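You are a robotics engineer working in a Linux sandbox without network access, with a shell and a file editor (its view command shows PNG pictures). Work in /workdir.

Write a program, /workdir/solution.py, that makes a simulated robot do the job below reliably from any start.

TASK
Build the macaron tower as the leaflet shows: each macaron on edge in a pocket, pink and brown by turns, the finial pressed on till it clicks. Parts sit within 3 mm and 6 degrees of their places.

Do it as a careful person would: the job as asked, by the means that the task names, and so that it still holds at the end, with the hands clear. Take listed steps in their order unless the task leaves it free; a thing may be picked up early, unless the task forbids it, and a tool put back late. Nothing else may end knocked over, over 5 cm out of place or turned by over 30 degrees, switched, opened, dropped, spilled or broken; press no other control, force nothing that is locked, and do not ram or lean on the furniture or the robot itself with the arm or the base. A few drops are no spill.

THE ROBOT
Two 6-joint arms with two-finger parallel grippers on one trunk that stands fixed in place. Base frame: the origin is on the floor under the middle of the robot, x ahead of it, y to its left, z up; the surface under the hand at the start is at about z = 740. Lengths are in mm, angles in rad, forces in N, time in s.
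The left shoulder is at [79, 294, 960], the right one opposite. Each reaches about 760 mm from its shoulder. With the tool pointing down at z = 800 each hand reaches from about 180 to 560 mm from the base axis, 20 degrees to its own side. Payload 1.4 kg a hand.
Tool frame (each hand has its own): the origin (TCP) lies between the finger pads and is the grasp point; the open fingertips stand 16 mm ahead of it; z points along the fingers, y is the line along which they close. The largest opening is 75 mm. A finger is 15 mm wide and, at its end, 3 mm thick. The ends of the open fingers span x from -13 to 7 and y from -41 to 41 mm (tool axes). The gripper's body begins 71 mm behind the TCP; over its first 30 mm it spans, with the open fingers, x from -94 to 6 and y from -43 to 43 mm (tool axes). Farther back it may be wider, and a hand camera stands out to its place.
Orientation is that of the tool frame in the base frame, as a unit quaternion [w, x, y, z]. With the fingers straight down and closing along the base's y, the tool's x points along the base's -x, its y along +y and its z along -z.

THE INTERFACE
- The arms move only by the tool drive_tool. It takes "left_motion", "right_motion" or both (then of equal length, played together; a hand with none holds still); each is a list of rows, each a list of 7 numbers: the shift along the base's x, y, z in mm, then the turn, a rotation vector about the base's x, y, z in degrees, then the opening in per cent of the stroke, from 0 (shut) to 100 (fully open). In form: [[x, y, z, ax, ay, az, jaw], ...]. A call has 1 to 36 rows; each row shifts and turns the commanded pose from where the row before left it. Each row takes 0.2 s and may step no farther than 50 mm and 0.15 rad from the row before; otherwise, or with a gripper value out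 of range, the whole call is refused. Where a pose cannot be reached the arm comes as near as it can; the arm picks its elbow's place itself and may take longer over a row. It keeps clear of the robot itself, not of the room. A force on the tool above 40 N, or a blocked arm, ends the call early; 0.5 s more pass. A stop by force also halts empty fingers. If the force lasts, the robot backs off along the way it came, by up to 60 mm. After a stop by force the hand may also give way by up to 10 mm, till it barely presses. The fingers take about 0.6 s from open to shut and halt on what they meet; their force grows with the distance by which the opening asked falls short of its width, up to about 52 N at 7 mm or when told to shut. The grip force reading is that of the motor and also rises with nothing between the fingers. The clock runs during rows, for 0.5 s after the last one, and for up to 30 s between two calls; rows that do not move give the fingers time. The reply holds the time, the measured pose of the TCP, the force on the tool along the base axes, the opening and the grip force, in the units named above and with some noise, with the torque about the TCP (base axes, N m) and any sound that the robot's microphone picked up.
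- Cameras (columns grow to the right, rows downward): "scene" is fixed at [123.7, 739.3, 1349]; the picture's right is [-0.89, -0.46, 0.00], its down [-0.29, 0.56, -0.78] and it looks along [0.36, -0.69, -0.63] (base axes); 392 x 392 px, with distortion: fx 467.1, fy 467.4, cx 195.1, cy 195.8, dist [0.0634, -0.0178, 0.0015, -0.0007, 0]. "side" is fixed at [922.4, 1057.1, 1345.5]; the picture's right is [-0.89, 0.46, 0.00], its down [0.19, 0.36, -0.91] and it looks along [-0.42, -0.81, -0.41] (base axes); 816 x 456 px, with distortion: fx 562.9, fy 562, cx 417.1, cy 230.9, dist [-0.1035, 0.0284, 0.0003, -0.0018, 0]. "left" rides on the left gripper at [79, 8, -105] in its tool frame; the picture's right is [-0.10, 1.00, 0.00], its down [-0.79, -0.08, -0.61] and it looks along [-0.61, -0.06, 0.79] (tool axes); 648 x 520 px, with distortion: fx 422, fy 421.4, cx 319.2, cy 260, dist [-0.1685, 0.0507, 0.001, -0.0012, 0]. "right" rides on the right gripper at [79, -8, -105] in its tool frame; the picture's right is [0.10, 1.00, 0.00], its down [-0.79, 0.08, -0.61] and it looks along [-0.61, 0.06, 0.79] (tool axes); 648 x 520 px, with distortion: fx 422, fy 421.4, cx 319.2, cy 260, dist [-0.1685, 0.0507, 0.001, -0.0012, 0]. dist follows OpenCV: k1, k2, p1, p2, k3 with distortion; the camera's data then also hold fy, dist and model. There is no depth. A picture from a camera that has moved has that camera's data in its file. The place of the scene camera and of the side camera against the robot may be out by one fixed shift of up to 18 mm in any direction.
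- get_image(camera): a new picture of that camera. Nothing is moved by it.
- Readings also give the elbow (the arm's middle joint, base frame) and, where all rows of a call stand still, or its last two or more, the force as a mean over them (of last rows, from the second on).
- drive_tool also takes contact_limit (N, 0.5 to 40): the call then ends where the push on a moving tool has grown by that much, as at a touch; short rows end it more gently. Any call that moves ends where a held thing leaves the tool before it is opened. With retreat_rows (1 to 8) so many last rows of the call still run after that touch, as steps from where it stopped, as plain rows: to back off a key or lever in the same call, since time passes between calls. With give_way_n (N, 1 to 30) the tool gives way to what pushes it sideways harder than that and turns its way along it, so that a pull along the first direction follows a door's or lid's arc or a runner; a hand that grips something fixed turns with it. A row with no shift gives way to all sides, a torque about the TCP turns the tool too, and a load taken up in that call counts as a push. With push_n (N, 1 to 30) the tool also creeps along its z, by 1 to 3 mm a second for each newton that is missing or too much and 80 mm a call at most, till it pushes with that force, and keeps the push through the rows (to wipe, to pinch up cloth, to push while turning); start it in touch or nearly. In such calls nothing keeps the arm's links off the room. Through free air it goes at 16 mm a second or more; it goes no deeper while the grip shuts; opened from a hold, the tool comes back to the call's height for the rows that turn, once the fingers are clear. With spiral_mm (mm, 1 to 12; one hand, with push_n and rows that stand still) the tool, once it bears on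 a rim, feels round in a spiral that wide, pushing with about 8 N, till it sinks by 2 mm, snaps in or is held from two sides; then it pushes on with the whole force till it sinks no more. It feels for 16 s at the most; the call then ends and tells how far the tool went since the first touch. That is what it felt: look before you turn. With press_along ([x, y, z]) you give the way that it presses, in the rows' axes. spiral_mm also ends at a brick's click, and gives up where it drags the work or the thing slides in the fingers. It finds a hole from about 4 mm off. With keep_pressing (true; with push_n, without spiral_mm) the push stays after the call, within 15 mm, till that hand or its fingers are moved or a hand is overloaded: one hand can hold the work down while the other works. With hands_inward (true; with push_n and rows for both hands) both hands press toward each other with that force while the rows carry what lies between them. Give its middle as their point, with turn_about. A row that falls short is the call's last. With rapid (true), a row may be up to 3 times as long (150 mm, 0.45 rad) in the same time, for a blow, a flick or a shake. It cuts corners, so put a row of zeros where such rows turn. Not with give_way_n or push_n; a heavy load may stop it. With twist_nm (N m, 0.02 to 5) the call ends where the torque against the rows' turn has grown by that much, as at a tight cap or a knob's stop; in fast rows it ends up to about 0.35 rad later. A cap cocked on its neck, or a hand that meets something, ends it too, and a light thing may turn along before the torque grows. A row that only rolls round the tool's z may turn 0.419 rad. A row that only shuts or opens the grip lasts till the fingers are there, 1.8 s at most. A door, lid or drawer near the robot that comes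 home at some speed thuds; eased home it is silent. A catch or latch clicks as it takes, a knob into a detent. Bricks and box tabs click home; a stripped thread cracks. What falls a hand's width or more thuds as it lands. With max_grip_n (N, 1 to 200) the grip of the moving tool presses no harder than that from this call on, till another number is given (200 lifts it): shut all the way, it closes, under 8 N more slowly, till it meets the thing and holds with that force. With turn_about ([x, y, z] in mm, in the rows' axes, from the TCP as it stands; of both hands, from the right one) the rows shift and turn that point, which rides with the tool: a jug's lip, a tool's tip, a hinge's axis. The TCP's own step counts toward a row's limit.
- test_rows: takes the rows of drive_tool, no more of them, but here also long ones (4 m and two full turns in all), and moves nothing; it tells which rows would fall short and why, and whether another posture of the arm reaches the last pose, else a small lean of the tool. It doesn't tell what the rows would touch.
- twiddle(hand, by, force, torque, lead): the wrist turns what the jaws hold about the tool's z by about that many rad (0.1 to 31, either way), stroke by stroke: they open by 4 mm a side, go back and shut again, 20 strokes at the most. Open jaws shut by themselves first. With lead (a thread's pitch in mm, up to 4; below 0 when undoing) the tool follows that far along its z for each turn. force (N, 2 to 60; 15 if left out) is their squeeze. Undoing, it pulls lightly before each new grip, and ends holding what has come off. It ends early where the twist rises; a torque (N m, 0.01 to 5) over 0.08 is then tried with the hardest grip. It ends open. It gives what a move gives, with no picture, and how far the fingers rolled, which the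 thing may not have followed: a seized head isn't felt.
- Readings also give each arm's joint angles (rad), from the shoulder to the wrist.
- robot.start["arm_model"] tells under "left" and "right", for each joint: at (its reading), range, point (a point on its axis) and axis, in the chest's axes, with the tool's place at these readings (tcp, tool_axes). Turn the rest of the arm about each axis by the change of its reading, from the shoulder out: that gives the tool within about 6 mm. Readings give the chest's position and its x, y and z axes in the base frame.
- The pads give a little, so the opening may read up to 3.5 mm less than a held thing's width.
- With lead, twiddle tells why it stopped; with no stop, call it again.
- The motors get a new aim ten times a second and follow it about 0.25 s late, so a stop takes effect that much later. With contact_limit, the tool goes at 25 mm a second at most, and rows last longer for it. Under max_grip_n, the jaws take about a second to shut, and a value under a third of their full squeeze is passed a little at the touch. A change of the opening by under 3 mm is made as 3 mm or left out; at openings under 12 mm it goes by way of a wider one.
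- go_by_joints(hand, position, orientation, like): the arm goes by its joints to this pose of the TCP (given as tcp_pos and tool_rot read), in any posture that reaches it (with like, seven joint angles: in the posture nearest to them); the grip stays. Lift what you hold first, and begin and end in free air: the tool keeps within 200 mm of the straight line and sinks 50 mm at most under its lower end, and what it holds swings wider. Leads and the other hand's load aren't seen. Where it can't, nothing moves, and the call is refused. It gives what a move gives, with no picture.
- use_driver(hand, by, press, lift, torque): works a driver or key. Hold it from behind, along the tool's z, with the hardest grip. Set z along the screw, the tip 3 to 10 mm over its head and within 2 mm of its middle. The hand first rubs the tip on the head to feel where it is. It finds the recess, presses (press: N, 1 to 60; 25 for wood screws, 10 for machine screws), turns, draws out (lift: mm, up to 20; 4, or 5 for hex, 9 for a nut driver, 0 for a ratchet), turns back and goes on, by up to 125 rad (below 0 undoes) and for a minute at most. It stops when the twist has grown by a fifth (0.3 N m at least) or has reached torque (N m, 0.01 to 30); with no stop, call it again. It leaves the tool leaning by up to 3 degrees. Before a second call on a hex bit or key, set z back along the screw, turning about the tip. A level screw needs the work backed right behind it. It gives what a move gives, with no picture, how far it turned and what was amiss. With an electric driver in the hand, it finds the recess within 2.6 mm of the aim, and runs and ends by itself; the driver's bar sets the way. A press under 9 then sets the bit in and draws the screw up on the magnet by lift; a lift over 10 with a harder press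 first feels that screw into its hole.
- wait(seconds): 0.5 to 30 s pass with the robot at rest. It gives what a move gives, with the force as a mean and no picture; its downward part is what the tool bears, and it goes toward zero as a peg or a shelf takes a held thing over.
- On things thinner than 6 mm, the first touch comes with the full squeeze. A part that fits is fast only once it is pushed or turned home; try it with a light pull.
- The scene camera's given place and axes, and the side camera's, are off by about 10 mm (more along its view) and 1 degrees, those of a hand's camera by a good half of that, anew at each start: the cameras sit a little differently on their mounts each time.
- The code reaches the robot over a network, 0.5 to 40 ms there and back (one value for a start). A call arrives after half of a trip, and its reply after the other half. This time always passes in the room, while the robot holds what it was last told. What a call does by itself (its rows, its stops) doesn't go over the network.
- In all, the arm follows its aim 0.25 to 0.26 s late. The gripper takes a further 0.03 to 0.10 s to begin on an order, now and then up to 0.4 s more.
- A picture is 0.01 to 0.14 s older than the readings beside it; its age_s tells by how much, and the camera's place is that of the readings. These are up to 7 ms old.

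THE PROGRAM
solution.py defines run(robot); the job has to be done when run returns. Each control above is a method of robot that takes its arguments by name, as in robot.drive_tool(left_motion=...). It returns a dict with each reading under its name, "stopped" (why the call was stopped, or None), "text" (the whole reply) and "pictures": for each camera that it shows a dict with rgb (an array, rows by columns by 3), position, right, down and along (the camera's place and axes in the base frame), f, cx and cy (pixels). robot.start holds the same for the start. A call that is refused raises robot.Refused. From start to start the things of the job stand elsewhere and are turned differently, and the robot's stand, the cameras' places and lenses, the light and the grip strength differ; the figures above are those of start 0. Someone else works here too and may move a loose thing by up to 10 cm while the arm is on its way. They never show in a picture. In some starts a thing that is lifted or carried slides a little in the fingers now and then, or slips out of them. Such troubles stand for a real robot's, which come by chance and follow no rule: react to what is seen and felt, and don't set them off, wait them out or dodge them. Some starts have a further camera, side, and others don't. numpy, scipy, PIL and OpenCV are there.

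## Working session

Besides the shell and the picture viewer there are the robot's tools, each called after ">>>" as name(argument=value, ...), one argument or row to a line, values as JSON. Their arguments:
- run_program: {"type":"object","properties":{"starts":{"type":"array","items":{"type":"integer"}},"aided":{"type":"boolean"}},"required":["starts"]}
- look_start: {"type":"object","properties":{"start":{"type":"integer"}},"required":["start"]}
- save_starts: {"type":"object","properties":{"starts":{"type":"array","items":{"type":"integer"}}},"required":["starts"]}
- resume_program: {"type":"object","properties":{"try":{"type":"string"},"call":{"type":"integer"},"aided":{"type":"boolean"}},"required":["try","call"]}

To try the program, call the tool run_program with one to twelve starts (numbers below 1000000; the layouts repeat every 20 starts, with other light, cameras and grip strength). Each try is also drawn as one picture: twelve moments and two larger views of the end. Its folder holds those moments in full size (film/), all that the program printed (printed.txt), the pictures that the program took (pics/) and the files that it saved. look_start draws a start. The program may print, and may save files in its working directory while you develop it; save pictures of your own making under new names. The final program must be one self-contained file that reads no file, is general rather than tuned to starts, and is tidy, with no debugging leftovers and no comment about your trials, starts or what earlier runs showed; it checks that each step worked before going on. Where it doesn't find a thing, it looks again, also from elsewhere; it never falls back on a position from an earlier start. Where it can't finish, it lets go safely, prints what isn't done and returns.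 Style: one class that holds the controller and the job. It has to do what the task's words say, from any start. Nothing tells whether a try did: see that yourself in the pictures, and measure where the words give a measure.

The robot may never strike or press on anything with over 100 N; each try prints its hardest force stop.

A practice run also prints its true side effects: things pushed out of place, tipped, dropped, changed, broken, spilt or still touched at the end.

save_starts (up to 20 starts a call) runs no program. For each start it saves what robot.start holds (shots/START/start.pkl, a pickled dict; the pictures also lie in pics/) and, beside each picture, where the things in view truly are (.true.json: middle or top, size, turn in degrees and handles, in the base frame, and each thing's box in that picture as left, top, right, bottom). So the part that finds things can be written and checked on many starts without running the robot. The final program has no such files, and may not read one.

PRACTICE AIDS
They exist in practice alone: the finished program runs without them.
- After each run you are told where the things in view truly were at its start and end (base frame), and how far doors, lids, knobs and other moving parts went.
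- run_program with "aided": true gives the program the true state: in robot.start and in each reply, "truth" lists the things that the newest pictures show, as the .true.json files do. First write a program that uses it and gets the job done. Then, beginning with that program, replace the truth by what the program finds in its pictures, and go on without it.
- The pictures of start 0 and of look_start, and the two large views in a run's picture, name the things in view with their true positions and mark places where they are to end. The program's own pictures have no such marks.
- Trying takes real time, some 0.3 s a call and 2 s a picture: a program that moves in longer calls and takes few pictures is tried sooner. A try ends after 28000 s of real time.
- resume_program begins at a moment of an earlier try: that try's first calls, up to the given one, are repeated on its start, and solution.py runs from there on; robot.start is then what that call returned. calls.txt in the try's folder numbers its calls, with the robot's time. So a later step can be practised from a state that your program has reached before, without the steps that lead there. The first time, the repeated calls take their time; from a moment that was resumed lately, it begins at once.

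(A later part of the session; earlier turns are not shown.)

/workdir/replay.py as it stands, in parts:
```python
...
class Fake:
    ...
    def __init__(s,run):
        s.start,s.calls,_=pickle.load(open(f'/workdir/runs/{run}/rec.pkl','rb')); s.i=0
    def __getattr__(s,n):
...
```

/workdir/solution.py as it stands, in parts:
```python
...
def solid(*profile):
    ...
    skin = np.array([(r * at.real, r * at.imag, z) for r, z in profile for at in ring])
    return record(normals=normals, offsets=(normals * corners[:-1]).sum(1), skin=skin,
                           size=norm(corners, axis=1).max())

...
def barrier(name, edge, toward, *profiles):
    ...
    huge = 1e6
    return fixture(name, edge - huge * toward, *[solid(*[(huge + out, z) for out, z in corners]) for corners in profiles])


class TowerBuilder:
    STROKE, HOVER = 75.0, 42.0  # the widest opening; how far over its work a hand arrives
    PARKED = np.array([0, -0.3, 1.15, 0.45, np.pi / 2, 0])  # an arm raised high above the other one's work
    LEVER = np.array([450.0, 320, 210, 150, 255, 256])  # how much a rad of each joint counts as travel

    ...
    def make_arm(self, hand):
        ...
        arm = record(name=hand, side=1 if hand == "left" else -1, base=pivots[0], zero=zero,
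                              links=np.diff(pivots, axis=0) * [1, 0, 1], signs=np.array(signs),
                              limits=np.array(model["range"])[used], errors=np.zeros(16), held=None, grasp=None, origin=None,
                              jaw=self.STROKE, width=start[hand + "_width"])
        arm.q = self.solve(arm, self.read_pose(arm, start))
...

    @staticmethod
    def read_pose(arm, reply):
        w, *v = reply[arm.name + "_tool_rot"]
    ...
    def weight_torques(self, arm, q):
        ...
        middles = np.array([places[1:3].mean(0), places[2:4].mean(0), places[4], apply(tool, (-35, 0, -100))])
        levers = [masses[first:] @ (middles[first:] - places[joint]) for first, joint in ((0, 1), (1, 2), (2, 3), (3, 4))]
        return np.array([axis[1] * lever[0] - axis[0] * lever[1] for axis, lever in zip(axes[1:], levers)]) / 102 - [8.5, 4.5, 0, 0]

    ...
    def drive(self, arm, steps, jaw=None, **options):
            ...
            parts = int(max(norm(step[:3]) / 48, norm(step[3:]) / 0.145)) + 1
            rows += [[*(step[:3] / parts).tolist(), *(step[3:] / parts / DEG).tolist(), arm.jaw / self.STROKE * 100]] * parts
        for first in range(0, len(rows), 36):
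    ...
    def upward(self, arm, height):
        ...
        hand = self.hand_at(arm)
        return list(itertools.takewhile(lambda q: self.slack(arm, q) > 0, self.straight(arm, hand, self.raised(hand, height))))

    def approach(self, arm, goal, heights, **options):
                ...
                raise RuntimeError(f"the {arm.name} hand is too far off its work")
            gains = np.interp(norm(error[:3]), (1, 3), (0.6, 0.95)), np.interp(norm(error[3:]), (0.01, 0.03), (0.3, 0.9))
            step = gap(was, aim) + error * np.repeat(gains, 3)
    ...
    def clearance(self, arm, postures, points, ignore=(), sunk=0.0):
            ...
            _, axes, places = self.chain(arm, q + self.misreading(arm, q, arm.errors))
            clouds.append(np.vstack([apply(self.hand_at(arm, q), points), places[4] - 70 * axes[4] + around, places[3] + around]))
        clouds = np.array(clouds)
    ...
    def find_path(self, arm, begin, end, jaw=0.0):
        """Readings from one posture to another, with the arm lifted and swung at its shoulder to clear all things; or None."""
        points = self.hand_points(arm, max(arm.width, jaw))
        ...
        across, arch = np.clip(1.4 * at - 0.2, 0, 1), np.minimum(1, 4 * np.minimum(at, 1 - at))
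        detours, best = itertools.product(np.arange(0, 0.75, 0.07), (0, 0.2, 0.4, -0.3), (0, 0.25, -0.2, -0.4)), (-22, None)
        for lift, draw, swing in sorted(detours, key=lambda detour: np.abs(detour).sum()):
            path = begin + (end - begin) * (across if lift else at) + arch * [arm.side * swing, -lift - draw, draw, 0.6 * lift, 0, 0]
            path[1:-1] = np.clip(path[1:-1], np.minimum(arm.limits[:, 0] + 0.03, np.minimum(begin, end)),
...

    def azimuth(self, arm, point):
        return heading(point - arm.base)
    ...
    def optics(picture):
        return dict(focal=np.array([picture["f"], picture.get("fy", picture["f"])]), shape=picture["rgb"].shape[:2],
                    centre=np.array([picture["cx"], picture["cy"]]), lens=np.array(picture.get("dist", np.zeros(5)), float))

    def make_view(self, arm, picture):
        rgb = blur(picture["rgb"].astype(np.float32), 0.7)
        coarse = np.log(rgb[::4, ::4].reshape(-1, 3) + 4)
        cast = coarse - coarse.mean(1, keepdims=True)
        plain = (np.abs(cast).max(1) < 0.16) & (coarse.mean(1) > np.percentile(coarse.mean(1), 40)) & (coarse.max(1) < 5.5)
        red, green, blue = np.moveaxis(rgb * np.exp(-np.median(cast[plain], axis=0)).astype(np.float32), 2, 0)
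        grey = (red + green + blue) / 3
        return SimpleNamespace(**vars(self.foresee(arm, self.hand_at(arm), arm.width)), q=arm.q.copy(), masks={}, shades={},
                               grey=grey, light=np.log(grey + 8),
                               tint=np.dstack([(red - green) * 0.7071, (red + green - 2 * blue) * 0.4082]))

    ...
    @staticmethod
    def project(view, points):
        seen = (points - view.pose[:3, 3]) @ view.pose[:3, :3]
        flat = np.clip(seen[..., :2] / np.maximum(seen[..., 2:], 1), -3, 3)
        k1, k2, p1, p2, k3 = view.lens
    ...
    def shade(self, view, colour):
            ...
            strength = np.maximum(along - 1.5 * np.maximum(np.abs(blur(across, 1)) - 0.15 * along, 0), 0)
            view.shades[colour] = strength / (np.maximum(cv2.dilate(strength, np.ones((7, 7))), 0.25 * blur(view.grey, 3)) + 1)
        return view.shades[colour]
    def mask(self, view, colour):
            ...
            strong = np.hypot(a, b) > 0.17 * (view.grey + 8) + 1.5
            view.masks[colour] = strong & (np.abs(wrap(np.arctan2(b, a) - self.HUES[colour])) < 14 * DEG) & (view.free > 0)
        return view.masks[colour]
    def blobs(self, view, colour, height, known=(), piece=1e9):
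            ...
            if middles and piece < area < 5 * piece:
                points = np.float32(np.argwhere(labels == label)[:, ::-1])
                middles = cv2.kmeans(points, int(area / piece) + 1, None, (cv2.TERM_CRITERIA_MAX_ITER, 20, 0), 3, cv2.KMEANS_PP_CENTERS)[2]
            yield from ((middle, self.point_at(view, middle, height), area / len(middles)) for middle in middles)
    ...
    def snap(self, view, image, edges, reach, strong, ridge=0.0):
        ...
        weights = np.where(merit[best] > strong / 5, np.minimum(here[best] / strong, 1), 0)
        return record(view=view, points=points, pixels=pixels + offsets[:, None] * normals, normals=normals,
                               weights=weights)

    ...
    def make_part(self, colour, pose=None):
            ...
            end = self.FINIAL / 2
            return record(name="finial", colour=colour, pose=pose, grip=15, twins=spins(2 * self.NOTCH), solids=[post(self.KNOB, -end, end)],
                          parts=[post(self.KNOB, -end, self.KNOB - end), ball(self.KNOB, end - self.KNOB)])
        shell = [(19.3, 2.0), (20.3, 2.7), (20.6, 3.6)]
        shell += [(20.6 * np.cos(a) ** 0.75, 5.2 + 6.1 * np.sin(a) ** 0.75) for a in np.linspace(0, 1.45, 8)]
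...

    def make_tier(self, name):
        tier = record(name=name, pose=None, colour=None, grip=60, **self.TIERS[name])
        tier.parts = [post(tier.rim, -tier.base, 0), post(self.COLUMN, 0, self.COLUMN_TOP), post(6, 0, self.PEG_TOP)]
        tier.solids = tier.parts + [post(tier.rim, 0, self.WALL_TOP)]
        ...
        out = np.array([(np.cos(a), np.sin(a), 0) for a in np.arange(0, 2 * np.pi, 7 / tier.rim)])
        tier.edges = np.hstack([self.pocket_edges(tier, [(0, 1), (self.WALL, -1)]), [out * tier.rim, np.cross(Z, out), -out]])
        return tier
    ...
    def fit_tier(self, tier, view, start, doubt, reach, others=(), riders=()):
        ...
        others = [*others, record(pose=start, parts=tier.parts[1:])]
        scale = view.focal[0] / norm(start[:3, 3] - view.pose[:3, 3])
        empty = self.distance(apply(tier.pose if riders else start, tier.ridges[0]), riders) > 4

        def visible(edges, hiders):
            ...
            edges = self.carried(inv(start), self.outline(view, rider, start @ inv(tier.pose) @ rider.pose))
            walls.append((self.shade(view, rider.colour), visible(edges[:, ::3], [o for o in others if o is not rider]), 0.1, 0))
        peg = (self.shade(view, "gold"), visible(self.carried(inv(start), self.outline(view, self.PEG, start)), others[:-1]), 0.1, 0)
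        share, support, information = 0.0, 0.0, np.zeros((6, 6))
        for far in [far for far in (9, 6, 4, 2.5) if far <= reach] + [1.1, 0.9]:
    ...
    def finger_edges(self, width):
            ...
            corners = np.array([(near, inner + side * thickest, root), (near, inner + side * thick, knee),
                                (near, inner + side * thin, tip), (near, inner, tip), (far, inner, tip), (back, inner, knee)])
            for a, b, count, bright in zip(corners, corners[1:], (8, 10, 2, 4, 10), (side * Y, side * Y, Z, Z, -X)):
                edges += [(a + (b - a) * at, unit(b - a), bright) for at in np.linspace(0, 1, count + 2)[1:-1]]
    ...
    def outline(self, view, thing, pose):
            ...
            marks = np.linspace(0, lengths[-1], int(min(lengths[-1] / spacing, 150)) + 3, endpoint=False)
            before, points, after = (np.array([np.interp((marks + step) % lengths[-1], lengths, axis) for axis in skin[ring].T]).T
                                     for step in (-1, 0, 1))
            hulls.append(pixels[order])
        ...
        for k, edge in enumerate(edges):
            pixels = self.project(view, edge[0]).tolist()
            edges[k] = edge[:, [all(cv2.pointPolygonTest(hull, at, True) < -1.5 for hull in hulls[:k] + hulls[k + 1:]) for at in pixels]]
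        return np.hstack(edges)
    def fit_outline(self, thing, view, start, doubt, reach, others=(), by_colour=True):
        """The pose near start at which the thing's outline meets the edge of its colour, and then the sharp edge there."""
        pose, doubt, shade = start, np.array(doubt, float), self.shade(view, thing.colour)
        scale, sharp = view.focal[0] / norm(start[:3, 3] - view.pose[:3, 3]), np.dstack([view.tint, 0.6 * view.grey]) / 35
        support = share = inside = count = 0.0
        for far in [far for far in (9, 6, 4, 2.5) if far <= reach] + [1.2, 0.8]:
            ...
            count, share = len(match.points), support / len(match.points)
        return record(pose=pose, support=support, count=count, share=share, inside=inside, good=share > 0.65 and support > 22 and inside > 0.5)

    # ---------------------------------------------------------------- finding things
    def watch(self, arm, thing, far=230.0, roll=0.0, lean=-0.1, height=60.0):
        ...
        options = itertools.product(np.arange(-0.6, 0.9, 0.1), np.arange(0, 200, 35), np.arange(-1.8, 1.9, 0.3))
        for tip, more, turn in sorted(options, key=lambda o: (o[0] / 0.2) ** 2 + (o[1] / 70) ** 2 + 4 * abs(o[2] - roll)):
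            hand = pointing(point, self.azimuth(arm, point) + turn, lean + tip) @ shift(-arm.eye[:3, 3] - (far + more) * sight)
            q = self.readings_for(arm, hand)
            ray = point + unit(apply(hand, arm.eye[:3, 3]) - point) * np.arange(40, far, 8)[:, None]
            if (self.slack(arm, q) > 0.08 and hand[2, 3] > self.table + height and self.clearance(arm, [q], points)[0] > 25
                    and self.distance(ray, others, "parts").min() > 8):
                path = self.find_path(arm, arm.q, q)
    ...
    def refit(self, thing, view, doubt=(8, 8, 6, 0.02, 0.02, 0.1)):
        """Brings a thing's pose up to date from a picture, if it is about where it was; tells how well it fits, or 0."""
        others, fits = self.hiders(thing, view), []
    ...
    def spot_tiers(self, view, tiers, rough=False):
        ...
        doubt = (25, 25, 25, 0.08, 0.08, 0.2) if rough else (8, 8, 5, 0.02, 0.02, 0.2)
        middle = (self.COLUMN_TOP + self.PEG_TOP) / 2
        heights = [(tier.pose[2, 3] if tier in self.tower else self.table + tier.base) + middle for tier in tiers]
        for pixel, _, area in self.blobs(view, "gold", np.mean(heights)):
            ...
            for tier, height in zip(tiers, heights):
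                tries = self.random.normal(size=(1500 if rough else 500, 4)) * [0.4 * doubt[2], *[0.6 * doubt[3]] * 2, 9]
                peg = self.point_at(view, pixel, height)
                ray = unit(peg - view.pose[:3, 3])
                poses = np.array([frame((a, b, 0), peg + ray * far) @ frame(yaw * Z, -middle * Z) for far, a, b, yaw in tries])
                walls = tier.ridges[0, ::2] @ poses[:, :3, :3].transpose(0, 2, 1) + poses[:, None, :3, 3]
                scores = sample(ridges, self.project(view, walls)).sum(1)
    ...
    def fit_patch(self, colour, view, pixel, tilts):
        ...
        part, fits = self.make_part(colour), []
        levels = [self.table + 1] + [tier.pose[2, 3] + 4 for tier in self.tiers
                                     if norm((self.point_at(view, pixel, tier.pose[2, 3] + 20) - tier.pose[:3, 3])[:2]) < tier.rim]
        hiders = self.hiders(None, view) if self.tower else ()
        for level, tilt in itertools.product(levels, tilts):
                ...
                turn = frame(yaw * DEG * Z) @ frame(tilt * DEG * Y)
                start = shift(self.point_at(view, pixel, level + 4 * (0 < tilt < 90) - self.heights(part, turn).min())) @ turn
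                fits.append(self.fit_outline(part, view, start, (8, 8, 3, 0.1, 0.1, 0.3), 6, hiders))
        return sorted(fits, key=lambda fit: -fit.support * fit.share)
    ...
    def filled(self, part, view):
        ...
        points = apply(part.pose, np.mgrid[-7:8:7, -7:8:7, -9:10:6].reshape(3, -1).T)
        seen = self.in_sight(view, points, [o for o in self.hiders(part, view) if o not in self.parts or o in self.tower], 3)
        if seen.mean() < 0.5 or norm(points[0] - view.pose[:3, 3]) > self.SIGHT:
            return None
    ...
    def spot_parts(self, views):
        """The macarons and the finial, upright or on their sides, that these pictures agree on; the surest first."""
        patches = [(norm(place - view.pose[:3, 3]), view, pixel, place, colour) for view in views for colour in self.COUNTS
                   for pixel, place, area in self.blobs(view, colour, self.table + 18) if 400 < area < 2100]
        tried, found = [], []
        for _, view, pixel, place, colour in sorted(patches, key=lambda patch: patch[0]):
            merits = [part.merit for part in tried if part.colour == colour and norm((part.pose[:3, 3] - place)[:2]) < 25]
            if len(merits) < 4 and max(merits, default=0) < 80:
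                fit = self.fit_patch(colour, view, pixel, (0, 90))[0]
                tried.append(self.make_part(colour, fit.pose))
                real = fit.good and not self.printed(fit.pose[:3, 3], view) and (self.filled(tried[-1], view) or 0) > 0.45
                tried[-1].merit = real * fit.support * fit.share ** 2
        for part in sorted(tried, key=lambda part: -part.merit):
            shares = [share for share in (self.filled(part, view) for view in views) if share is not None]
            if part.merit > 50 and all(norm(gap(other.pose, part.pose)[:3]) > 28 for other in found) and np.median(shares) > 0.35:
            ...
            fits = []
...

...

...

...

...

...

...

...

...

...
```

```bash
cd /workdir && cp solution.py v/before_tidy.py && cp -r src old/src_ctx12b && cat > tidy1.py <<'P'
from ed import *
H,C,A,M,S,O,F,K,L,D,J=['src/'+n+'.py' for n in '00_head 10_const 20_arm 30_move 40_see 45_outline 50_find 60_calib 70_plan 75_handle 80_job'.split()]
sub(H,'''    return record(normals=normals, offsets=(normals * corners[:-1]).sum(1), skin=skin,
                           size=norm(corners, axis=1).max())''','''    return record(normals=normals, offsets=(normals * corners[:-1]).sum(1), skin=skin, size=norm(corners, axis=1).max())''')
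sub(H,'''    return fixture(name, edge - huge * toward, *[solid(*[(huge + out, z) for out, z in corners]) for corners in profiles])''',
'''    bodies = [solid(*[(huge + out, z) for out, z in corners]) for corners in profiles]
    return fixture(name, edge - huge * toward, *bodies)''')
sub(C,'''class TowerBuilder:
''','''class TowerBuilder:
    """Holds what is known of the arms and of the things on the table, moves the arms and does the job."""

''')
sub(A,'''                              links=np.diff(pivots, axis=0) * [1, 0, 1], signs=np.array(signs),
                              limits=np.array(model["range"])[used], errors=np.zeros(16), held=None, grasp=None, origin=None,
                              jaw=self.STROKE, width=start[hand + "_width"])''','''                     links=np.diff(pivots, axis=0) * [1, 0, 1], signs=np.array(signs),
                     limits=np.array(model["range"])[used], errors=np.zeros(16),
                     held=None, grasp=None, origin=None, jaw=self.STROKE, width=start[hand + "_width"])''')
sub(A,'''        levers = [masses[first:] @ (middles[first:] - places[joint]) for first, joint in ((0, 1), (1, 2), (2, 3), (3, 4))]
        return np.array([axis[1] * lever[0] - axis[0] * lever[1] for axis, lever in zip(axes[1:], levers)]) / 102 - [8.5, 4.5, 0, 0]''',
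'''        levers = [masses[first:] @ (middles[first:] - places[first + 1]) for first in range(4)]
        torques = np.array([axis[1] * lever[0] - axis[0] * lever[1] for axis, lever in zip(axes[1:], levers)]) / 102
        return torques - [8.5, 4.5, 0, 0]''')
sub(M,'''            rows += [[*(step[:3] / parts).tolist(), *(step[3:] / parts / DEG).tolist(), arm.jaw / self.STROKE * 100]] * parts''',
'''            row = np.r_[step[:3] / parts, step[3:] / parts / DEG, arm.jaw / self.STROKE * 100]
            rows += [row.tolist()] * parts''')
sub(M,'''        return list(itertools.takewhile(lambda q: self.slack(arm, q) > 0, self.straight(arm, hand, self.raised(hand, height))))''',
'''        path = self.straight(arm, hand, self.raised(hand, height))
        return list(itertools.takewhile(lambda q: self.slack(arm, q) > 0, path))''')
sub(M,'''            gains = np.interp(norm(error[:3]), (1, 3), (0.6, 0.95)), np.interp(norm(error[3:]), (0.01, 0.03), (0.3, 0.9))''',
'''            gains = [np.interp(norm(error[:3]), (1, 3), (0.6, 0.95)),
                     np.interp(norm(error[3:]), (0.01, 0.03), (0.3, 0.9))]''')
sub(M,'''            clouds.append(np.vstack([apply(self.hand_at(arm, q), points), places[4] - 70 * axes[4] + around, places[3] + around]))''',
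'''            hand, wrist = apply(self.hand_at(arm, q), points), places[4] - 70 * axes[4]
            clouds.append(np.vstack([hand, wrist + around, places[3] + around]))''')
sub(M,'''Readings from one posture to another, with the arm lifted and swung at its shoulder to clear all things; or None.''',
'''Readings from one posture to another, with the arm lifted and swung to clear all things; or None.''')
sub(M,'''        detours, best = itertools.product(np.arange(0, 0.75, 0.07), (0, 0.2, 0.4, -0.3), (0, 0.25, -0.2, -0.4)), (-22, None)
''','''        detours = itertools.product(np.arange(0, 0.75, 0.07), (0, 0.2, 0.4, -0.3), (0, 0.25, -0.2, -0.4))
        best = (-22, None)
''')
sub(M,'''            path = begin + (end - begin) * (across if lift else at) + arch * [arm.side * swing, -lift - draw, draw, 0.6 * lift, 0, 0]''',
'''            bulge = arch * [arm.side * swing, -lift - draw, draw, 0.6 * lift, 0, 0]
            path = begin + (end - begin) * (across if lift else at) + bulge''')
sub(M,'''    def azimuth(self, arm, point):''','''    @staticmethod
    def azimuth(arm, point):''')
sub(S,'''        return dict(focal=np.array([picture["f"], picture.get("fy", picture["f"])]), shape=picture["rgb"].shape[:2],
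                    centre=np.array([picture["cx"], picture["cy"]]), lens=np.array(picture.get("dist", np.zeros(5)), float))

    def make_view(self, arm, picture):
''','''        return dict(focal=np.array([picture["f"], picture.get("fy", picture["f"])]),
                    centre=np.array([picture["cx"], picture["cy"]]),
                    lens=np.array(picture.get("dist", np.zeros(5)), float), shape=picture["rgb"].shape[:2])

    def make_view(self, arm, picture):
        """The picture without its colour cast, split into brightness and tint, with the camera's true pose."""
''')
sub(S,'''        cast = coarse - coarse.mean(1, keepdims=True)
        plain = (np.abs(cast).max(1) < 0.16) & (coarse.mean(1) > np.percentile(coarse.mean(1), 40)) & (coarse.max(1) < 5.5)
''','''        level = coarse.mean(1)
        cast = coarse - level[:, None]
        plain = (np.abs(cast).max(1) < 0.16) & (level > np.percentile(level, 40)) & (coarse.max(1) < 5.5)
''')
sub(S,'''        return SimpleNamespace(**vars(self.foresee(arm, self.hand_at(arm), arm.width)), q=arm.q.copy(), masks={}, shades={},
                               grey=grey, light=np.log(grey + 8),
''','''        return SimpleNamespace(**vars(self.foresee(arm, self.hand_at(arm), arm.width)), q=arm.q.copy(),
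                               masks={}, shades={}, grey=grey, light=np.log(grey + 8),
''')
sub(S,'''    def project(view, points):
''','''    def project(view, points):
        """The pixels at which these points are seen."""
''')
sub(S,'''            view.shades[colour] = strength / (np.maximum(cv2.dilate(strength, np.ones((7, 7))), 0.25 * blur(view.grey, 3)) + 1)''',
'''            fullest = np.maximum(cv2.dilate(strength, np.ones((7, 7))), 0.25 * blur(view.grey, 3))
            view.shades[colour] = strength / (fullest + 1)''')
sub(S,'''            view.masks[colour] = strong & (np.abs(wrap(np.arctan2(b, a) - self.HUES[colour])) < 14 * DEG) & (view.free > 0)''',
'''            alike = np.abs(wrap(np.arctan2(b, a) - self.HUES[colour])) < 14 * DEG
            view.masks[colour] = strong & alike & (view.free > 0)''')
sub(S,'''                points = np.float32(np.argwhere(labels == label)[:, ::-1])
                middles = cv2.kmeans(points, int(area / piece) + 1, None, (cv2.TERM_CRITERIA_MAX_ITER, 20, 0), 3, cv2.KMEANS_PP_CENTERS)[2]''',
'''                points, rounds = np.float32(np.argwhere(labels == label)[:, ::-1]), (cv2.TERM_CRITERIA_MAX_ITER, 20, 0)
                middles = cv2.kmeans(points, int(area / piece) + 1, None, rounds, 3, cv2.KMEANS_PP_CENTERS)[2]''')
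sub(S,'''        return record(view=view, points=points, pixels=pixels + offsets[:, None] * normals, normals=normals,
                               weights=weights)''','''        pixels = pixels + offsets[:, None] * normals
        return record(view=view, points=points, pixels=pixels, normals=normals, weights=weights)''')
sub(S,'''            return record(name="finial", colour=colour, pose=pose, grip=15, twins=spins(2 * self.NOTCH), solids=[post(self.KNOB, -end, end)],
''','''            return record(name="finial", colour=colour, pose=pose, grip=15, twins=spins(2 * self.NOTCH),
                          solids=[post(self.KNOB, -end, end)],
''')
sub(S,'''    def make_tier(self, name):
''','''    def make_tier(self, name):
        """A tier with its plate, column and peg, and the lines by which it is known in a picture."""
''')
sub(S,'''        tier.edges = np.hstack([self.pocket_edges(tier, [(0, 1), (self.WALL, -1)]), [out * tier.rim, np.cross(Z, out), -out]])''',
'''        rim = [out * tier.rim, np.cross(Z, out), -out]
        tier.edges = np.hstack([self.pocket_edges(tier, [(0, 1), (self.WALL, -1)]), rim])''')
sub(S,'''            walls.append((self.shade(view, rider.colour), visible(edges[:, ::3], [o for o in others if o is not rider]), 0.1, 0))
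        peg = (self.shade(view, "gold"), visible(self.carried(inv(start), self.outline(view, self.PEG, start)), others[:-1]), 0.1, 0)
''','''            hiders = [other for other in others if other is not rider]
            walls.append((self.shade(view, rider.colour), visible(edges[:, ::3], hiders), 0.1, 0))
        edges = self.carried(inv(start), self.outline(view, self.PEG, start))
        peg = (self.shade(view, "gold"), visible(edges, others[:-1]), 0.1, 0)
''')
sub(S,'''                                (near, inner + side * thin, tip), (near, inner, tip), (far, inner, tip), (back, inner, knee)])''',
'''                                (near, inner + side * thin, tip), (near, inner, tip), (far, inner, tip),
                                (back, inner, knee)])''')
sub(O,'''            before, points, after = (np.array([np.interp((marks + step) % lengths[-1], lengths, axis) for axis in skin[ring].T]).T
                                     for step in (-1, 0, 1))''','''            before, points, after = (np.array([np.interp((marks + step) % lengths[-1], lengths, axis)
                                               for axis in skin[ring].T]).T for step in (-1, 0, 1))''')
sub(O,'''            pixels = self.project(view, edge[0]).tolist()
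            edges[k] = edge[:, [all(cv2.pointPolygonTest(hull, at, True) < -1.5 for hull in hulls[:k] + hulls[k + 1:]) for at in pixels]]''',
'''            pixels, others = self.project(view, edge[0]).tolist(), hulls[:k] + hulls[k + 1:]
            edges[k] = edge[:, [all(cv2.pointPolygonTest(hull, at, True) < -1.5 for hull in others) for at in pixels]]''')
sub(O,'''The pose near start at which the thing's outline meets the edge of its colour, and then the sharp edge there.''','''The pose near start at which the thing's outline meets the edge of its colour, then the sharp edge there.''')
sub(O,'''        scale, sharp = view.focal[0] / norm(start[:3, 3] - view.pose[:3, 3]), np.dstack([view.tint, 0.6 * view.grey]) / 35
''','''        scale = view.focal[0] / norm(start[:3, 3] - view.pose[:3, 3])
        sharp = np.dstack([view.tint, 0.6 * view.grey]) / 35
''')
sub(O,'''        return record(pose=pose, support=support, count=count, share=share, inside=inside, good=share > 0.65 and support > 22 and inside > 0.5)''',
'''        return record(pose=pose, support=support, count=count, share=share, inside=inside,
                      good=share > 0.65 and support > 22 and inside > 0.5)''')
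sub(F,'''        for tip, more, turn in sorted(options, key=lambda o: (o[0] / 0.2) ** 2 + (o[1] / 70) ** 2 + 4 * abs(o[2] - roll)):
            hand = pointing(point, self.azimuth(arm, point) + turn, lean + tip) @ shift(-arm.eye[:3, 3] - (far + more) * sight)
''','''        options = sorted(options, key=lambda o: (o[0] / 0.2) ** 2 + (o[1] / 70) ** 2 + 4 * abs(o[2] - roll))
        for tip, more, turn in options:
            hand = pointing(point, self.azimuth(arm, point) + turn, lean + tip)
            hand = hand @ shift(-arm.eye[:3, 3] - (far + more) * sight)
''')
sub(F,'''            if (self.slack(arm, q) > 0.08 and hand[2, 3] > self.table + height and self.clearance(arm, [q], points)[0] > 25
                    and self.distance(ray, others, "parts").min() > 8):''','''            if (self.slack(arm, q) > 0.08 and hand[2, 3] > self.table + height
                    and self.clearance(arm, [q], points)[0] > 25 and self.distance(ray, others, "parts").min() > 8):''')
sub(F,'''Brings a thing's pose up to date from a picture, if it is about where it was; tells how well it fits, or 0.''','''Mends a thing's pose by a picture, if it is about where it was; tells how well it fits, or 0.''')
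sub(F,'''                tries = self.random.normal(size=(1500 if rough else 500, 4)) * [0.4 * doubt[2], *[0.6 * doubt[3]] * 2, 9]
''','''                tries = self.random.normal(size=(1500 if rough else 500, 4)) * spread
''')
sub(F,'''        middle = (self.COLUMN_TOP + self.PEG_TOP) / 2
''','''        spread, middle = [0.4 * doubt[2], 0.6 * doubt[3], 0.6 * doubt[4], 9], (self.COLUMN_TOP + self.PEG_TOP) / 2
''')
sub(F,'''                poses = np.array([frame((a, b, 0), peg + ray * far) @ frame(yaw * Z, -middle * Z) for far, a, b, yaw in tries])''',
'''                poses = np.array([frame((a, b, 0), peg + ray * far) @ frame(yaw * Z, -middle * Z)
                                  for far, a, b, yaw in tries])''')
sub(F,'''        levels = [self.table + 1] + [tier.pose[2, 3] + 4 for tier in self.tiers
                                     if norm((self.point_at(view, pixel, tier.pose[2, 3] + 20) - tier.pose[:3, 3])[:2]) < tier.rim]
''','''        under = [tier for tier in self.tiers
                 if norm((self.point_at(view, pixel, tier.pose[2, 3] + 20) - tier.pose[:3, 3])[:2]) < tier.rim]
        levels = [self.table + 1] + [tier.pose[2, 3] + 4 for tier in under]
''')
sub(F,'''                start = shift(self.point_at(view, pixel, level + 4 * (0 < tilt < 90) - self.heights(part, turn).min())) @ turn
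''','''                height = level + 4 * (0 < tilt < 90) - self.heights(part, turn).min()
                start = shift(self.point_at(view, pixel, height)) @ turn
''')
sub(F,'''        seen = self.in_sight(view, points, [o for o in self.hiders(part, view) if o not in self.parts or o in self.tower], 3)
''','''        hiders = [other for other in self.hiders(part, view) if other not in self.parts or other in self.tower]
        seen = self.in_sight(view, points, hiders, 3)
''')
sub(F,'''        patches = [(norm(place - view.pose[:3, 3]), view, pixel, place, colour) for view in views for colour in self.COUNTS
''','''        patches = [(norm(place - view.pose[:3, 3]), view, pixel, place, colour)
                   for view, colour in itertools.product(views, self.COUNTS)
''')
sub(F,'''            merits = [part.merit for part in tried if part.colour == colour and norm((part.pose[:3, 3] - place)[:2]) < 25]''',
'''            merits = [part.merit for part in tried if part.colour == colour and norm(part.pose[:2, 3] - place[:2]) < 25]''')
sub(F,'''                tried.append(self.make_part(colour, fit.pose))
                real = fit.good and not self.printed(fit.pose[:3, 3], view) and (self.filled(tried[-1], view) or 0) > 0.45
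                tried[-1].merit = real * fit.support * fit.share ** 2
''','''                part = self.make_part(colour, fit.pose)
                real = fit.good and not self.printed(fit.pose[:3, 3], view) and (self.filled(part, view) or 0) > 0.45
                part.merit = real * fit.support * fit.share ** 2
                tried.append(part)
''')
sub(F,'''            if part.merit > 50 and all(norm(gap(other.pose, part.pose)[:3]) > 28 for other in found) and np.median(shares) > 0.35:''',
'''            apart = all(norm(gap(other.pose, part.pose)[:3]) > 28 for other in found)
            if part.merit > 50 and apart and np.median(shares) > 0.35:''')
sub(F,'''        for doubt in tilt_doubts:
            fits = []
            for view in views:
                fits.append(self.fit_outline(part, view, part.pose, np.repeat([3, doubt], 3), 6, self.hiders(part, view)))''',
'''        for tilt_doubt in tilt_doubts:
            fits, doubt = [], np.repeat([3, tilt_doubt], 3)
            for view in views:
                fits.append(self.fit_outline(part, view, part.pose, doubt, 6, self.hiders(part, view)))''')
sub(F,'''                self.parts += [part] * bool(part.merit > least and apart(part))
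''','''                if part.merit > least and apart(part):
                    self.parts.append(part)
''')
sub(F,'''                rivals = [self.weigh(part.colour, part.pose, views, (0.05, 0.02)) for part in filter(apart, rivals) if part.merit > 0.3]''',
'''                rivals = [self.weigh(part.colour, part.pose, views, (0.05, 0.02))
                          for part in rivals if apart(part) and part.merit > 0.3]''')
sub(F,'''                        rivals += [self.weigh(colour, fit.pose, views, (0.2, 0.1, 0.01)) for fit in fits if fit.share > 0.4]''',
'''                        rivals += [self.weigh(colour, fit.pose, views, (0.2, 0.1, 0.01))
                                   for fit in fits if fit.share > 0.4]''')
sub(F,'''                if 300 < area < 2500 and cv2.pointPolygonTest(self.area, place[:2], True) > -150 and not self.printed(place, view):''',
'''                near = cv2.pointPolygonTest(self.area, place[:2], True) > -150
                if 300 < area < 2500 and near and not self.printed(place, view):''')
sub(K,'''                                              weights=np.linalg.cholesky(inv(spread)).T))''','''                                     weights=np.linalg.cholesky(inv(spread)).T))''')
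sub(K,'''            for tier, roll, lean in ((own, 0, -0.3), (own, 1.2, 0.2), (large, 1.2, 0), (large, -1.2, 0.2), (own, -1.2, 0)):''',
'''            for tier, roll, lean in ((own, 0, -0.3), (own, 1.2, 0.2), (large, 1.2, 0), (large, -1.2, 0.2),
                                     (own, -1.2, 0)):''')
sub(K,'''Finds the wall on the right, which may have a sill, and the leaflet behind the large tier; gives their feet.''','''Finds the leaflet behind the large tier and the wall on the right, which may have a sill; gives the feet.''')
sub(L,'''    # ---------------------------------------------------------------- planning grasps''','''
    # ---------------------------------------------------------------- planning grasps''')
sub(L,'''The ways to hold a thing: how much each is disliked, its pose in the hand, its width and the room around it.''','''The ways to hold a thing: how much each is disliked, its pose in the hand, its width and the play.''')
sub(L,'''            return [record(dislike=0, pose=frame(a * Y, (-3, 0, 2)) @ frame(spin * Z, -38 * Z), width=2 * self.COLUMN, play=9)
                    for a in leans[np.cos(leans) < -0.6] for spin in np.arange(0, thing.notch - 0.01, self.NOTCH)]''',
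'''            poses = [frame(a * Y, (-3, 0, 2)) @ frame(spin * Z, -38 * Z)
                     for a in leans[np.cos(leans) < -0.6] for spin in np.arange(0, thing.notch - 0.01, self.NOTCH)]
            return [record(dislike=0, pose=pose, width=2 * self.COLUMN, play=9) for pose in poses]''')
sub(L,'''        ball_at, skew, span = shift(0, 0, self.FINIAL / 2 - stem), np.arctan2(stem, self.KNOB), np.hypot(stem, self.KNOB) + self.KNOB
''','''        skew, span = np.arctan2(stem, self.KNOB), np.hypot(stem, self.KNOB) + self.KNOB
        ball_at = shift(0, 0, self.FINIAL / 2 - stem)
''')
sub(L,'''        return [record(dislike=dislike + shallow, pose=frame(a * Y, place) @ pose, width=width, play=7)
                for a in leans for shallow, place in ((0, (-2, 0, 7)), (0.7, (0.5, 0, 9))) for dislike, pose, width in kinds]''',
'''        depths = (0, (-2, 0, 7)), (0.7, (0.5, 0, 9))
        return [record(dislike=dislike + shallow, pose=frame(a * Y, place) @ pose, width=width, play=7)
                for a, (shallow, place), (dislike, pose, width) in itertools.product(leans, depths, kinds)]''')
sub(L,'''        return record(thing=thing, pose=pose, push=push, grasps=self.grasps(thing, firm=push > 0), known={}, onward=np.inf)''',
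'''        return record(thing=thing, pose=pose, push=push, grasps=self.grasps(thing, push > 0), known={}, onward=np.inf)''')
sub(L,'''                cost += (np.maximum(strain, 0) ** 2).sum() + sum(a is arm and norm(q - bad) < 0.25 for a, bad in self.shunned)''',
'''                troubles = sum(used is arm and norm(q - bad) < 0.25 for used, bad in self.shunned)
                cost += (np.maximum(strain, 0) ** 2).sum() + troubles''')
sub(L,'''The best way to take a thing from one of these sites to another in one grasp; None if none is under the limit.''','''The best way to take a thing from one of these sites to the goal in one grasp, if one is under the limit.''')
sub(L,'''The first way of the chain, by one rest or more, that costs least to the goal; None if none is under the limit.''','''The first way of the chain, by one rest or more, that costs least to the goal, if one is under the limit.''')
sub(L,'''        others = [other for other in self.things if other is not thing and not (thing in self.tower and other in self.tower)]''',
'''        others = [other for other in self.things if other not in (self.tower if thing in self.tower else [thing])]''')
sub(L,'''Poses in which the thing can be put down: in empty slots of the trays, and on the table near one arm or both.''','''Poses in which the thing can be put down: in the trays' empty slots, and on the table near an arm or both.''')
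sub(L,'''                yield from (shift(spot + self.THICK / 2 * Z), *(lying(spot + self.RADIUS * Z, yaws[0] + a) for a in (0, np.pi / 2)))''',
'''                yield shift(spot + self.THICK / 2 * Z)
                yield from (lying(spot + self.RADIUS * Z, yaws[0] + a) for a in (0, np.pi / 2))''')
sub(L,'''                yield from (shift(spot + self.FINIAL / 2 * Z), *(lying(spot + self.KNOB * Z, yaw) for yaw in yaws))''',
'''                yield shift(spot + self.FINIAL / 2 * Z)
                yield from (lying(spot + self.KNOB * Z, yaw) for yaw in yaws)''')
sub(D,'''Mends the aim by a picture of the held thing and of the tier under it; a later look may be hidden by the hand.''','''Mends the aim by a picture of the held thing and the tier under it; the hand may block a later look.''')
sub(D,'''Takes the thing, lifts it out from among its neighbours and brings it over its goal, or that far to the side of it.''','''Takes the thing, lifts it from among its neighbours and brings it over its goal, or that far aside of it.''')
sub(D,'''        self.travel(way.arm, self.raised(self.aim(way), self.HOVER) @ shift(aside * Y), rise=2 * self.RADIUS + 18, pace=24)''',
'''        over = self.raised(self.aim(way), self.HOVER) @ shift(aside * Y)
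        self.travel(way.arm, over, rise=2 * self.RADIUS + 18, pace=24)''')
sub(D,'''        near = [part for part in self.parts if part not in self.tower + things and self.distance(part.pose[:3, 3], things) < 45]
''','''        near = [part for part in self.parts
                if part not in self.tower + things and self.distance(part.pose[:3, 3], things) < 45]
''')
sub(D,'''            step = step or min(filter(None, (self.plan(*self.ends([thing], rest)) for rest in rests)), key=lambda way: way.cost, default=None)
        if step:
            self.relocate(step)
        else:''','''            ways = list(filter(None, (self.plan(*self.ends([thing], rest)) for rest in rests)))
            if ways:
                self.relocate(min(ways, key=lambda way: way.cost))
                break
        else:''')
sub(J,'''            way = room.min() > min(tier.rim + 4, room[0] - 1) and self.plan(*self.ends([tier], frame(tier.pose[:3, :3], spot + tier.base * Z)))
''','''            goal = frame(tier.pose[:3, :3], spot + tier.base * Z)
            way = room.min() > min(tier.rim + 4, room[0] - 1) and self.plan(*self.ends([tier], goal))
''')
sub(J,'''                view = self.look(way.arm)
                if not self.respot(tier, view):''','''                if not self.respot(tier, self.look(way.arm)):''')
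sub(J,'''The next pocket, and the macarons that may go there: the easiest for one that has fallen, else the hardest.''','''The next pocket and the macarons that may go there: the easiest for a fallen one, else the hardest.''')
sub(J,'''        easiest = min(strays or [(k, [part]) for k, (part,) in singles if abs(part.pose[2, 2]) > 0.2], key=cost, default=None)
        return easiest if strays or easiest and cost(easiest) < 16 else max(choices, key=lambda choice: cost(choice, -1))
''','''        tipped = [(k, [part]) for k, (part,) in singles if abs(part.pose[2, 2]) > 0.2]
        easiest = min(strays or tipped, key=cost, default=None)
        if strays or tipped and cost(easiest) < 16:
            return easiest
        return max(choices, key=lambda choice: cost(choice, -1))
''')
sub(J,'''Finds whether a macaron stands in its pocket or has tipped to either side; false if the picture doesn't tell.''','''Finds whether a macaron stands in its pocket or has tipped aside; false if the picture doesn't tell.''')
sub(J,'''Pushes harder and harder, against the way the hand gives; where the finial jams, eases off and tries from aside.''','''Pushes ever harder, against the way the hand gives; where the finial jams, eases off and tries from aside.''')
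sub(J,'''        turn = min((heading(pose[:, 0]) for pose in offset @ spins(tier.pitch)), key=lambda yaw: abs(wrap(yaw, np.pi / 2)))
''','''        turns = [heading(pose[:, 0]) for pose in offset @ spins(tier.pitch)]
        turn = min(turns, key=lambda yaw: abs(wrap(yaw, np.pi / 2)))
''')
sub(J,'''        if norm(offset[:3, 3] * [1, 1, 1.5]) < 10 and norm(offset[:2, 2]) < 4 * DEG and abs(wrap(turn, tier.notch)) < 5 * DEG:
''','''        on_peg = norm(offset[:3, 3] * [1, 1, 1.5]) < 10 and norm(offset[:2, 2]) < 4 * DEG
        if on_peg and abs(wrap(turn, tier.notch)) < 5 * DEG:
''')
sub(J,'''            q = self.readings_for(arm, hover @ way.put.hand @ shift(aside * Y))
            return min(self.slack(arm, q) * 200, self.clearance(arm, [q], self.hand_points(arm, way.grasp.width), [tier])[0])
''','''            q = self.readings_for(arm, hover @ way.put.hand @ shift(aside * Y))
            points = self.hand_points(arm, way.grasp.width)
            return min(self.slack(arm, q) * 200, self.clearance(arm, [q], points, [tier])[0])
''')
sub(J,'''        way = self.full(tier) and self.route(self.loose("gold"), tier.pose @ shift(0, 0, self.COLUMN_TOP + self.FINIAL / 2), self.PRESS)
''','''        seat = shift(0, 0, self.COLUMN_TOP + self.FINIAL / 2)
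        way = self.full(tier) and self.route(self.loose("gold"), tier.pose @ seat, self.PRESS)
''')
sub(J,'''Repeats a step till it is done, recovering from what goes wrong on the way and shunning the postures of it.''','''Repeats a step till it is done; recovers from what goes wrong, and shuns the postures in which it did.''')
sub(J,'''        self.tower = [member for member in self.tower if member is not macaron] + [macaron] * bool(sits)
        if sits:
''','''        self.tower = [member for member in self.tower if member is not macaron]
        if sits:
            self.tower.append(macaron)
''')
P
python3 tidy1.py && ./fin.sh && python3 lint.py 120 | grep -v "^nodoc\|^const"; sed -n '/def survey/,/def find_foot/p' src/60_calib.py
```

```text
1691 solution.py
never called run
never called __init__
attrs never read {'identity'}
Counter({110: 122, 120: 12})
1117 128 self.trays[-1].slot = self.trays[-1].pose @ lying((self.TRAY_FLOOR + self.RADIUS) * Z, heading(part.pose[:, 2]))
    def survey(self):
        """Finds all things, and calibrates both arms on the tiers."""
        closer, self.parts, self.trays = [], [], []
        views = self.find_tiers()
        for arm in reversed(self.arms):
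            self.park(self.other(arm))
            self.drive(arm, [np.zeros(6)], jaw=self.STROKE)
            large, own = self.tiers[0], min(self.tiers[1:], key=lambda tier: norm(tier.pose[:3, 3] - arm.base))
            close = []
            for tier, roll, lean in ((own, 0, -0.3), (own, 1.2, 0.2), (large, 1.2, 0), (large, -1.2, 0.2),
                                     (own, -1.2, 0)):
                view = self.watch(arm, tier, 220, roll, lean, height=90)
                if not view:
                    continue
                close.append(view)
                if len(close) == 1:
                    self.find_fingers(arm, close + [self.make_view(arm, self.robot.start["pictures"][arm.name])])
                for _, fit in self.spot_tiers(self.renew(close[-1]), [tier], rough=True):
                    self.log(arm.name, tier.name, int(fit.support), fit.share, gap(tier.pose, fit.pose))
                    if norm(gap(tier.pose, fit.pose)[:2]) > 130:
                        continue
                    if norm(gap(tier.pose, fit.pose)[:2]) > 20:
                        former, tier.pose = copy(tier), fit.pose
                        for seen in self.sightings:
                            seen.tier = former if seen.tier is tier else seen.tier
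                    self.note_sighting(tier, fit)
            self.find_fingers(arm, close)
            closer += close
        self.calibrate()
        foot, wall = self.fence(views)
        found = self.spot_parts(views + [self.renew(view) for view in closer])
        for colour, count in self.COUNTS.items():
            self.parts += [part for part in found if part.colour == colour][:count]
        for part in self.parts:
            if part.colour != "gold":
                self.trays.append(fixture("tray", np.r_[part.pose[:2, 3], self.table], post(26, 0, 13), post(48, 0, 4)))
                self.trays[-1].parts = ()
                self.trays[-1].slot = self.trays[-1].pose @ lying((self.TRAY_FLOOR + self.RADIUS) * Z, heading(part.pose[:, 2]))
        covered = [apply(tier.pose @ turn, (tier.rim - 25) * X)[:2] for tier in self.tiers[1:] for turn in spins(0.5)]
        covered += [apply(foot, end * self.LEAFLET / 2 * Y)[:2] for end in (-1, 1)]
        covered += [(thing.pose[0, 3], wall[1, 3] + 110) for thing in self.trays + self.tiers]
        covered += [(min(x for x, _ in covered), thing.pose[1, 3]) for thing in self.trays]
        self.area = cv2.convexHull(np.float32(covered + [thing.pose[:2, 3] for thing in self.tiers + self.parts]))
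        self.log("FOUND", len(self.parts), [t.pose[:3, 3] for t in self.tiers + self.of_colour("gold")], self.table)
        self.tower = self.tiers[:1]
        for colour in self.wanted():
            self.lose(self.make_part(colour, (self.of_colour(colour) or self.tiers)[-1].pose))
        return True

    def find_foot(self, views, origin, depth):
```

```bash
cd /workdir && python3 - <<'P'
from ed import *
K='src/60_calib.py'; J='src/80_job.py'; S='src/40_see.py'
cut(K,'    def survey(self):','    def find_foot(','''    def look_closely(self, arm):
        """Sights the large tier and the arm's nearest one from several sides, and finds the fingers; gives the pictures."""
        self.park(self.other(arm))
        self.drive(arm, [np.zeros(6)], jaw=self.STROKE)
        large, own = self.tiers[0], min(self.tiers[1:], key=lambda tier: norm(tier.pose[:3, 3] - arm.base))
        sides, views = ((own, 0, -0.3), (own, 1.2, 0.2), (large, 1.2, 0), (large, -1.2, 0.2), (own, -1.2, 0)), []
        for tier, roll, lean in sides:
            view = self.watch(arm, tier, 220, roll, lean, height=90)
            if not view:
                continue
            views.append(view)
            if len(views) == 1:
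                self.find_fingers(arm, [view, self.make_view(arm, self.robot.start["pictures"][arm.name])])
            for _, fit in self.spot_tiers(self.renew(view), [tier], rough=True):
                self.log(arm.name, tier.name, int(fit.support), fit.share, gap(tier.pose, fit.pose))
                far = norm(gap(tier.pose, fit.pose)[:2])
                if 20 < far <= 130:
                    former, tier.pose = copy(tier), fit.pose
                    for seen in self.sightings:
                        seen.tier = former if seen.tier is tier else seen.tier
                if far <= 130:
                    self.note_sighting(tier, fit)
        if not views:
            raise RuntimeError(f"the {arm.name} camera can't be brought near the tiers")
        self.find_fingers(arm, views)
        return views

    def survey(self):
        """Finds all things, and calibrates both arms on the tiers."""
        self.parts, self.trays = [], []
        views = self.find_tiers()
        closer = self.look_closely(self.right) + self.look_closely(self.left)
        self.calibrate()
        foot, wall = self.fence(views)
        found = self.spot_parts(views + [self.renew(view) for view in closer])
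        for colour, count in self.COUNTS.items():
            self.parts += [part for part in found if part.colour == colour][:count]
        self.trays = [self.make_tray(part) for part in self.parts if part.colour != "gold"]
        self.area = self.work_area(foot, wall)
        self.log("FOUND", len(self.parts), [t.pose[:3, 3] for t in self.tiers + self.of_colour("gold")], self.table)
        self.tower = self.tiers[:1]
        for colour in self.wanted():
            self.miss(colour)
        return True

    def work_area(self, foot, wall):
        """The outline of the part of the table that is surely there: among the things, the leaflet and the wall."""
        covered = [apply(tier.pose @ turn, (tier.rim - 25) * X)[:2] for tier in self.tiers[1:] for turn in spins(0.5)]
        covered += [apply(foot, end * self.LEAFLET / 2 * Y)[:2] for end in (-1, 1)]
        covered += [(thing.pose[0, 3], wall[1, 3] + 110) for thing in self.trays + self.tiers]
        covered += [(min(x for x, _ in covered), thing.pose[1, 3]) for thing in self.trays]
        return cv2.convexHull(np.float32(covered + [thing.pose[:2, 3] for thing in self.tiers + self.parts]))

''')
sub(K,'''Sights the large tier and the arm's nearest one from several sides, and finds the fingers; gives the pictures.''','''Sights two tiers from several sides, though one may have moved, and finds the fingers; gives the pictures.''')
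sub(S,'''    @staticmethod
    def distance(''','''    def make_tray(self, macaron):
        """The piece of a tray around the slot in which this macaron stands."""
        tray = fixture("tray", np.r_[macaron.pose[:2, 3], self.table], post(26, 0, 13), post(48, 0, 4))
        tray.slot = tray.pose @ lying((self.TRAY_FLOOR + self.RADIUS) * Z, heading(macaron.pose[:, 2]))
        tray.parts = ()
        return tray

    @staticmethod
    def distance(''')
sub('src/50_find.py','''    def refit_held(''','''    def miss(self, colour):
        """Notes that a part of this colour has to be looked for, first beside its like."""
        self.lose(self.make_part(colour, (self.of_colour(colour) or self.tiers)[-1].pose))

    def refit_held(''')
sub(J,'''            self.lose(self.make_part(colour, (self.of_colour(colour) or self.tiers)[-1].pose))
''','''            self.miss(colour)
''')
sub(J,'''        except (RuntimeError, ValueError, self.robot.Refused) as trouble:
            print(f"Stopped''','''        except Exception as trouble:
            print(f"Stopped''')
sub(J,'''            except (RuntimeError, ValueError, self.robot.Refused) as trouble:
                print(f"The {arm''','''            except Exception as trouble:
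                print(f"The {arm''')
P
./fin.sh && python3 lint.py 120 | grep -v "^nodoc\|^const"
cat > cmp.py <<'P'
# usage: cmp.py FILE RUN -> prints a digest of the calls that FILE makes on the recorded replies
import pickle,sys,os,cv2,importlib.util,hashlib,numpy as np
class End(BaseException): pass
class Fake:
    class Refused(Exception): pass
    def __init__(s,run):
        s.start,s.calls,_=pickle.load(open(f'/workdir/runs/{run}/rec.pkl','rb')); s.i=0; s.out=[]
    def __getattr__(s,n):
        def call(**k):
            if s.i>=len(s.calls) or s.calls[s.i][0]!=n or (n=='get_image' and s.calls[s.i][1]!=k): raise End()
            s.out.append(repr({a:np.round(np.array(b,float),3).tolist() if 'motion' in a else b for a,b in k.items()}))
            r=dict(s.calls[s.i][2]); s.i+=1
            r['pictures']={c:dict(p,rgb=cv2.imdecode(p['png'],1)) for c,p in r['pictures'].items()}
            return r
        return call
sp=importlib.util.spec_from_file_location('m',sys.argv[1]); m=importlib.util.module_from_spec(sp); sp.loader.exec_module(m)
f=Fake(sys.argv[2]); cv2.setRNGSeed(0)
try: m.run(f)
except End: pass
print(sys.argv[1:],f.i,'of',len(f.calls),hashlib.md5(''.join(f.out).encode()).hexdigest())
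P
export OMP_NUM_THREADS=1; grep -c TROUBLE runs/042_*/log.txt | tr '\n' ' '; (python3 cmp.py v/before_tidy.py 042_start101 & python3 cmp.py solution.py 042_start101; wait)
```

```text
1706 solution.py
never called run
never called __init__
attrs never read {'identity'}
Counter({110: 121, 120: 11})
runs/042_start100/log.txt:1 runs/042_start101/log.txt:0 runs/042_start102/log.txt:6 runs/042_start103/log.txt:1 runs/042_start104/log.txt:1 runs/042_start105/log.txt:1 runs/042_start106/log.txt:0 runs/042_start107/log.txt:1 runs/042_start108/log.txt:1 runs/042_start109/log.txt:1 runs/042_start110/log.txt:1 runs/042_start111/log.txt:0 ['v/before_tidy.py', '042_start101'] 123 of 546 0c16c3fa215576df40995509624da4ad
['solution.py', '042_start101'] 123 of 546 0c16c3fa215576df40995509624da4ad
```

```bash
cd /workdir && export OMP_NUM_THREADS=1 && ./go.sh && python3 replay.py 042_start101 && tail -3 /tmp/rp/log.txt | cut -c1-200
```

```text
replay ends at 123 of 546
[122 p36 248s] examine brown macaron [(90, 0.9), (37, 0.34), (32, 0.3)]
[122 p36 248s] RESULT [-1.33 -0.21 -1.07] [-1.45  0.53]
[122 p36 248s] WAY right pink macaron [367.51  92.41 766.31] 1.61 22.00 [ 0.91  1.    1.13  0.81  1.46 -0.61] [0.35 0.92 1.24 0.96 1.47 1.86] False False
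```

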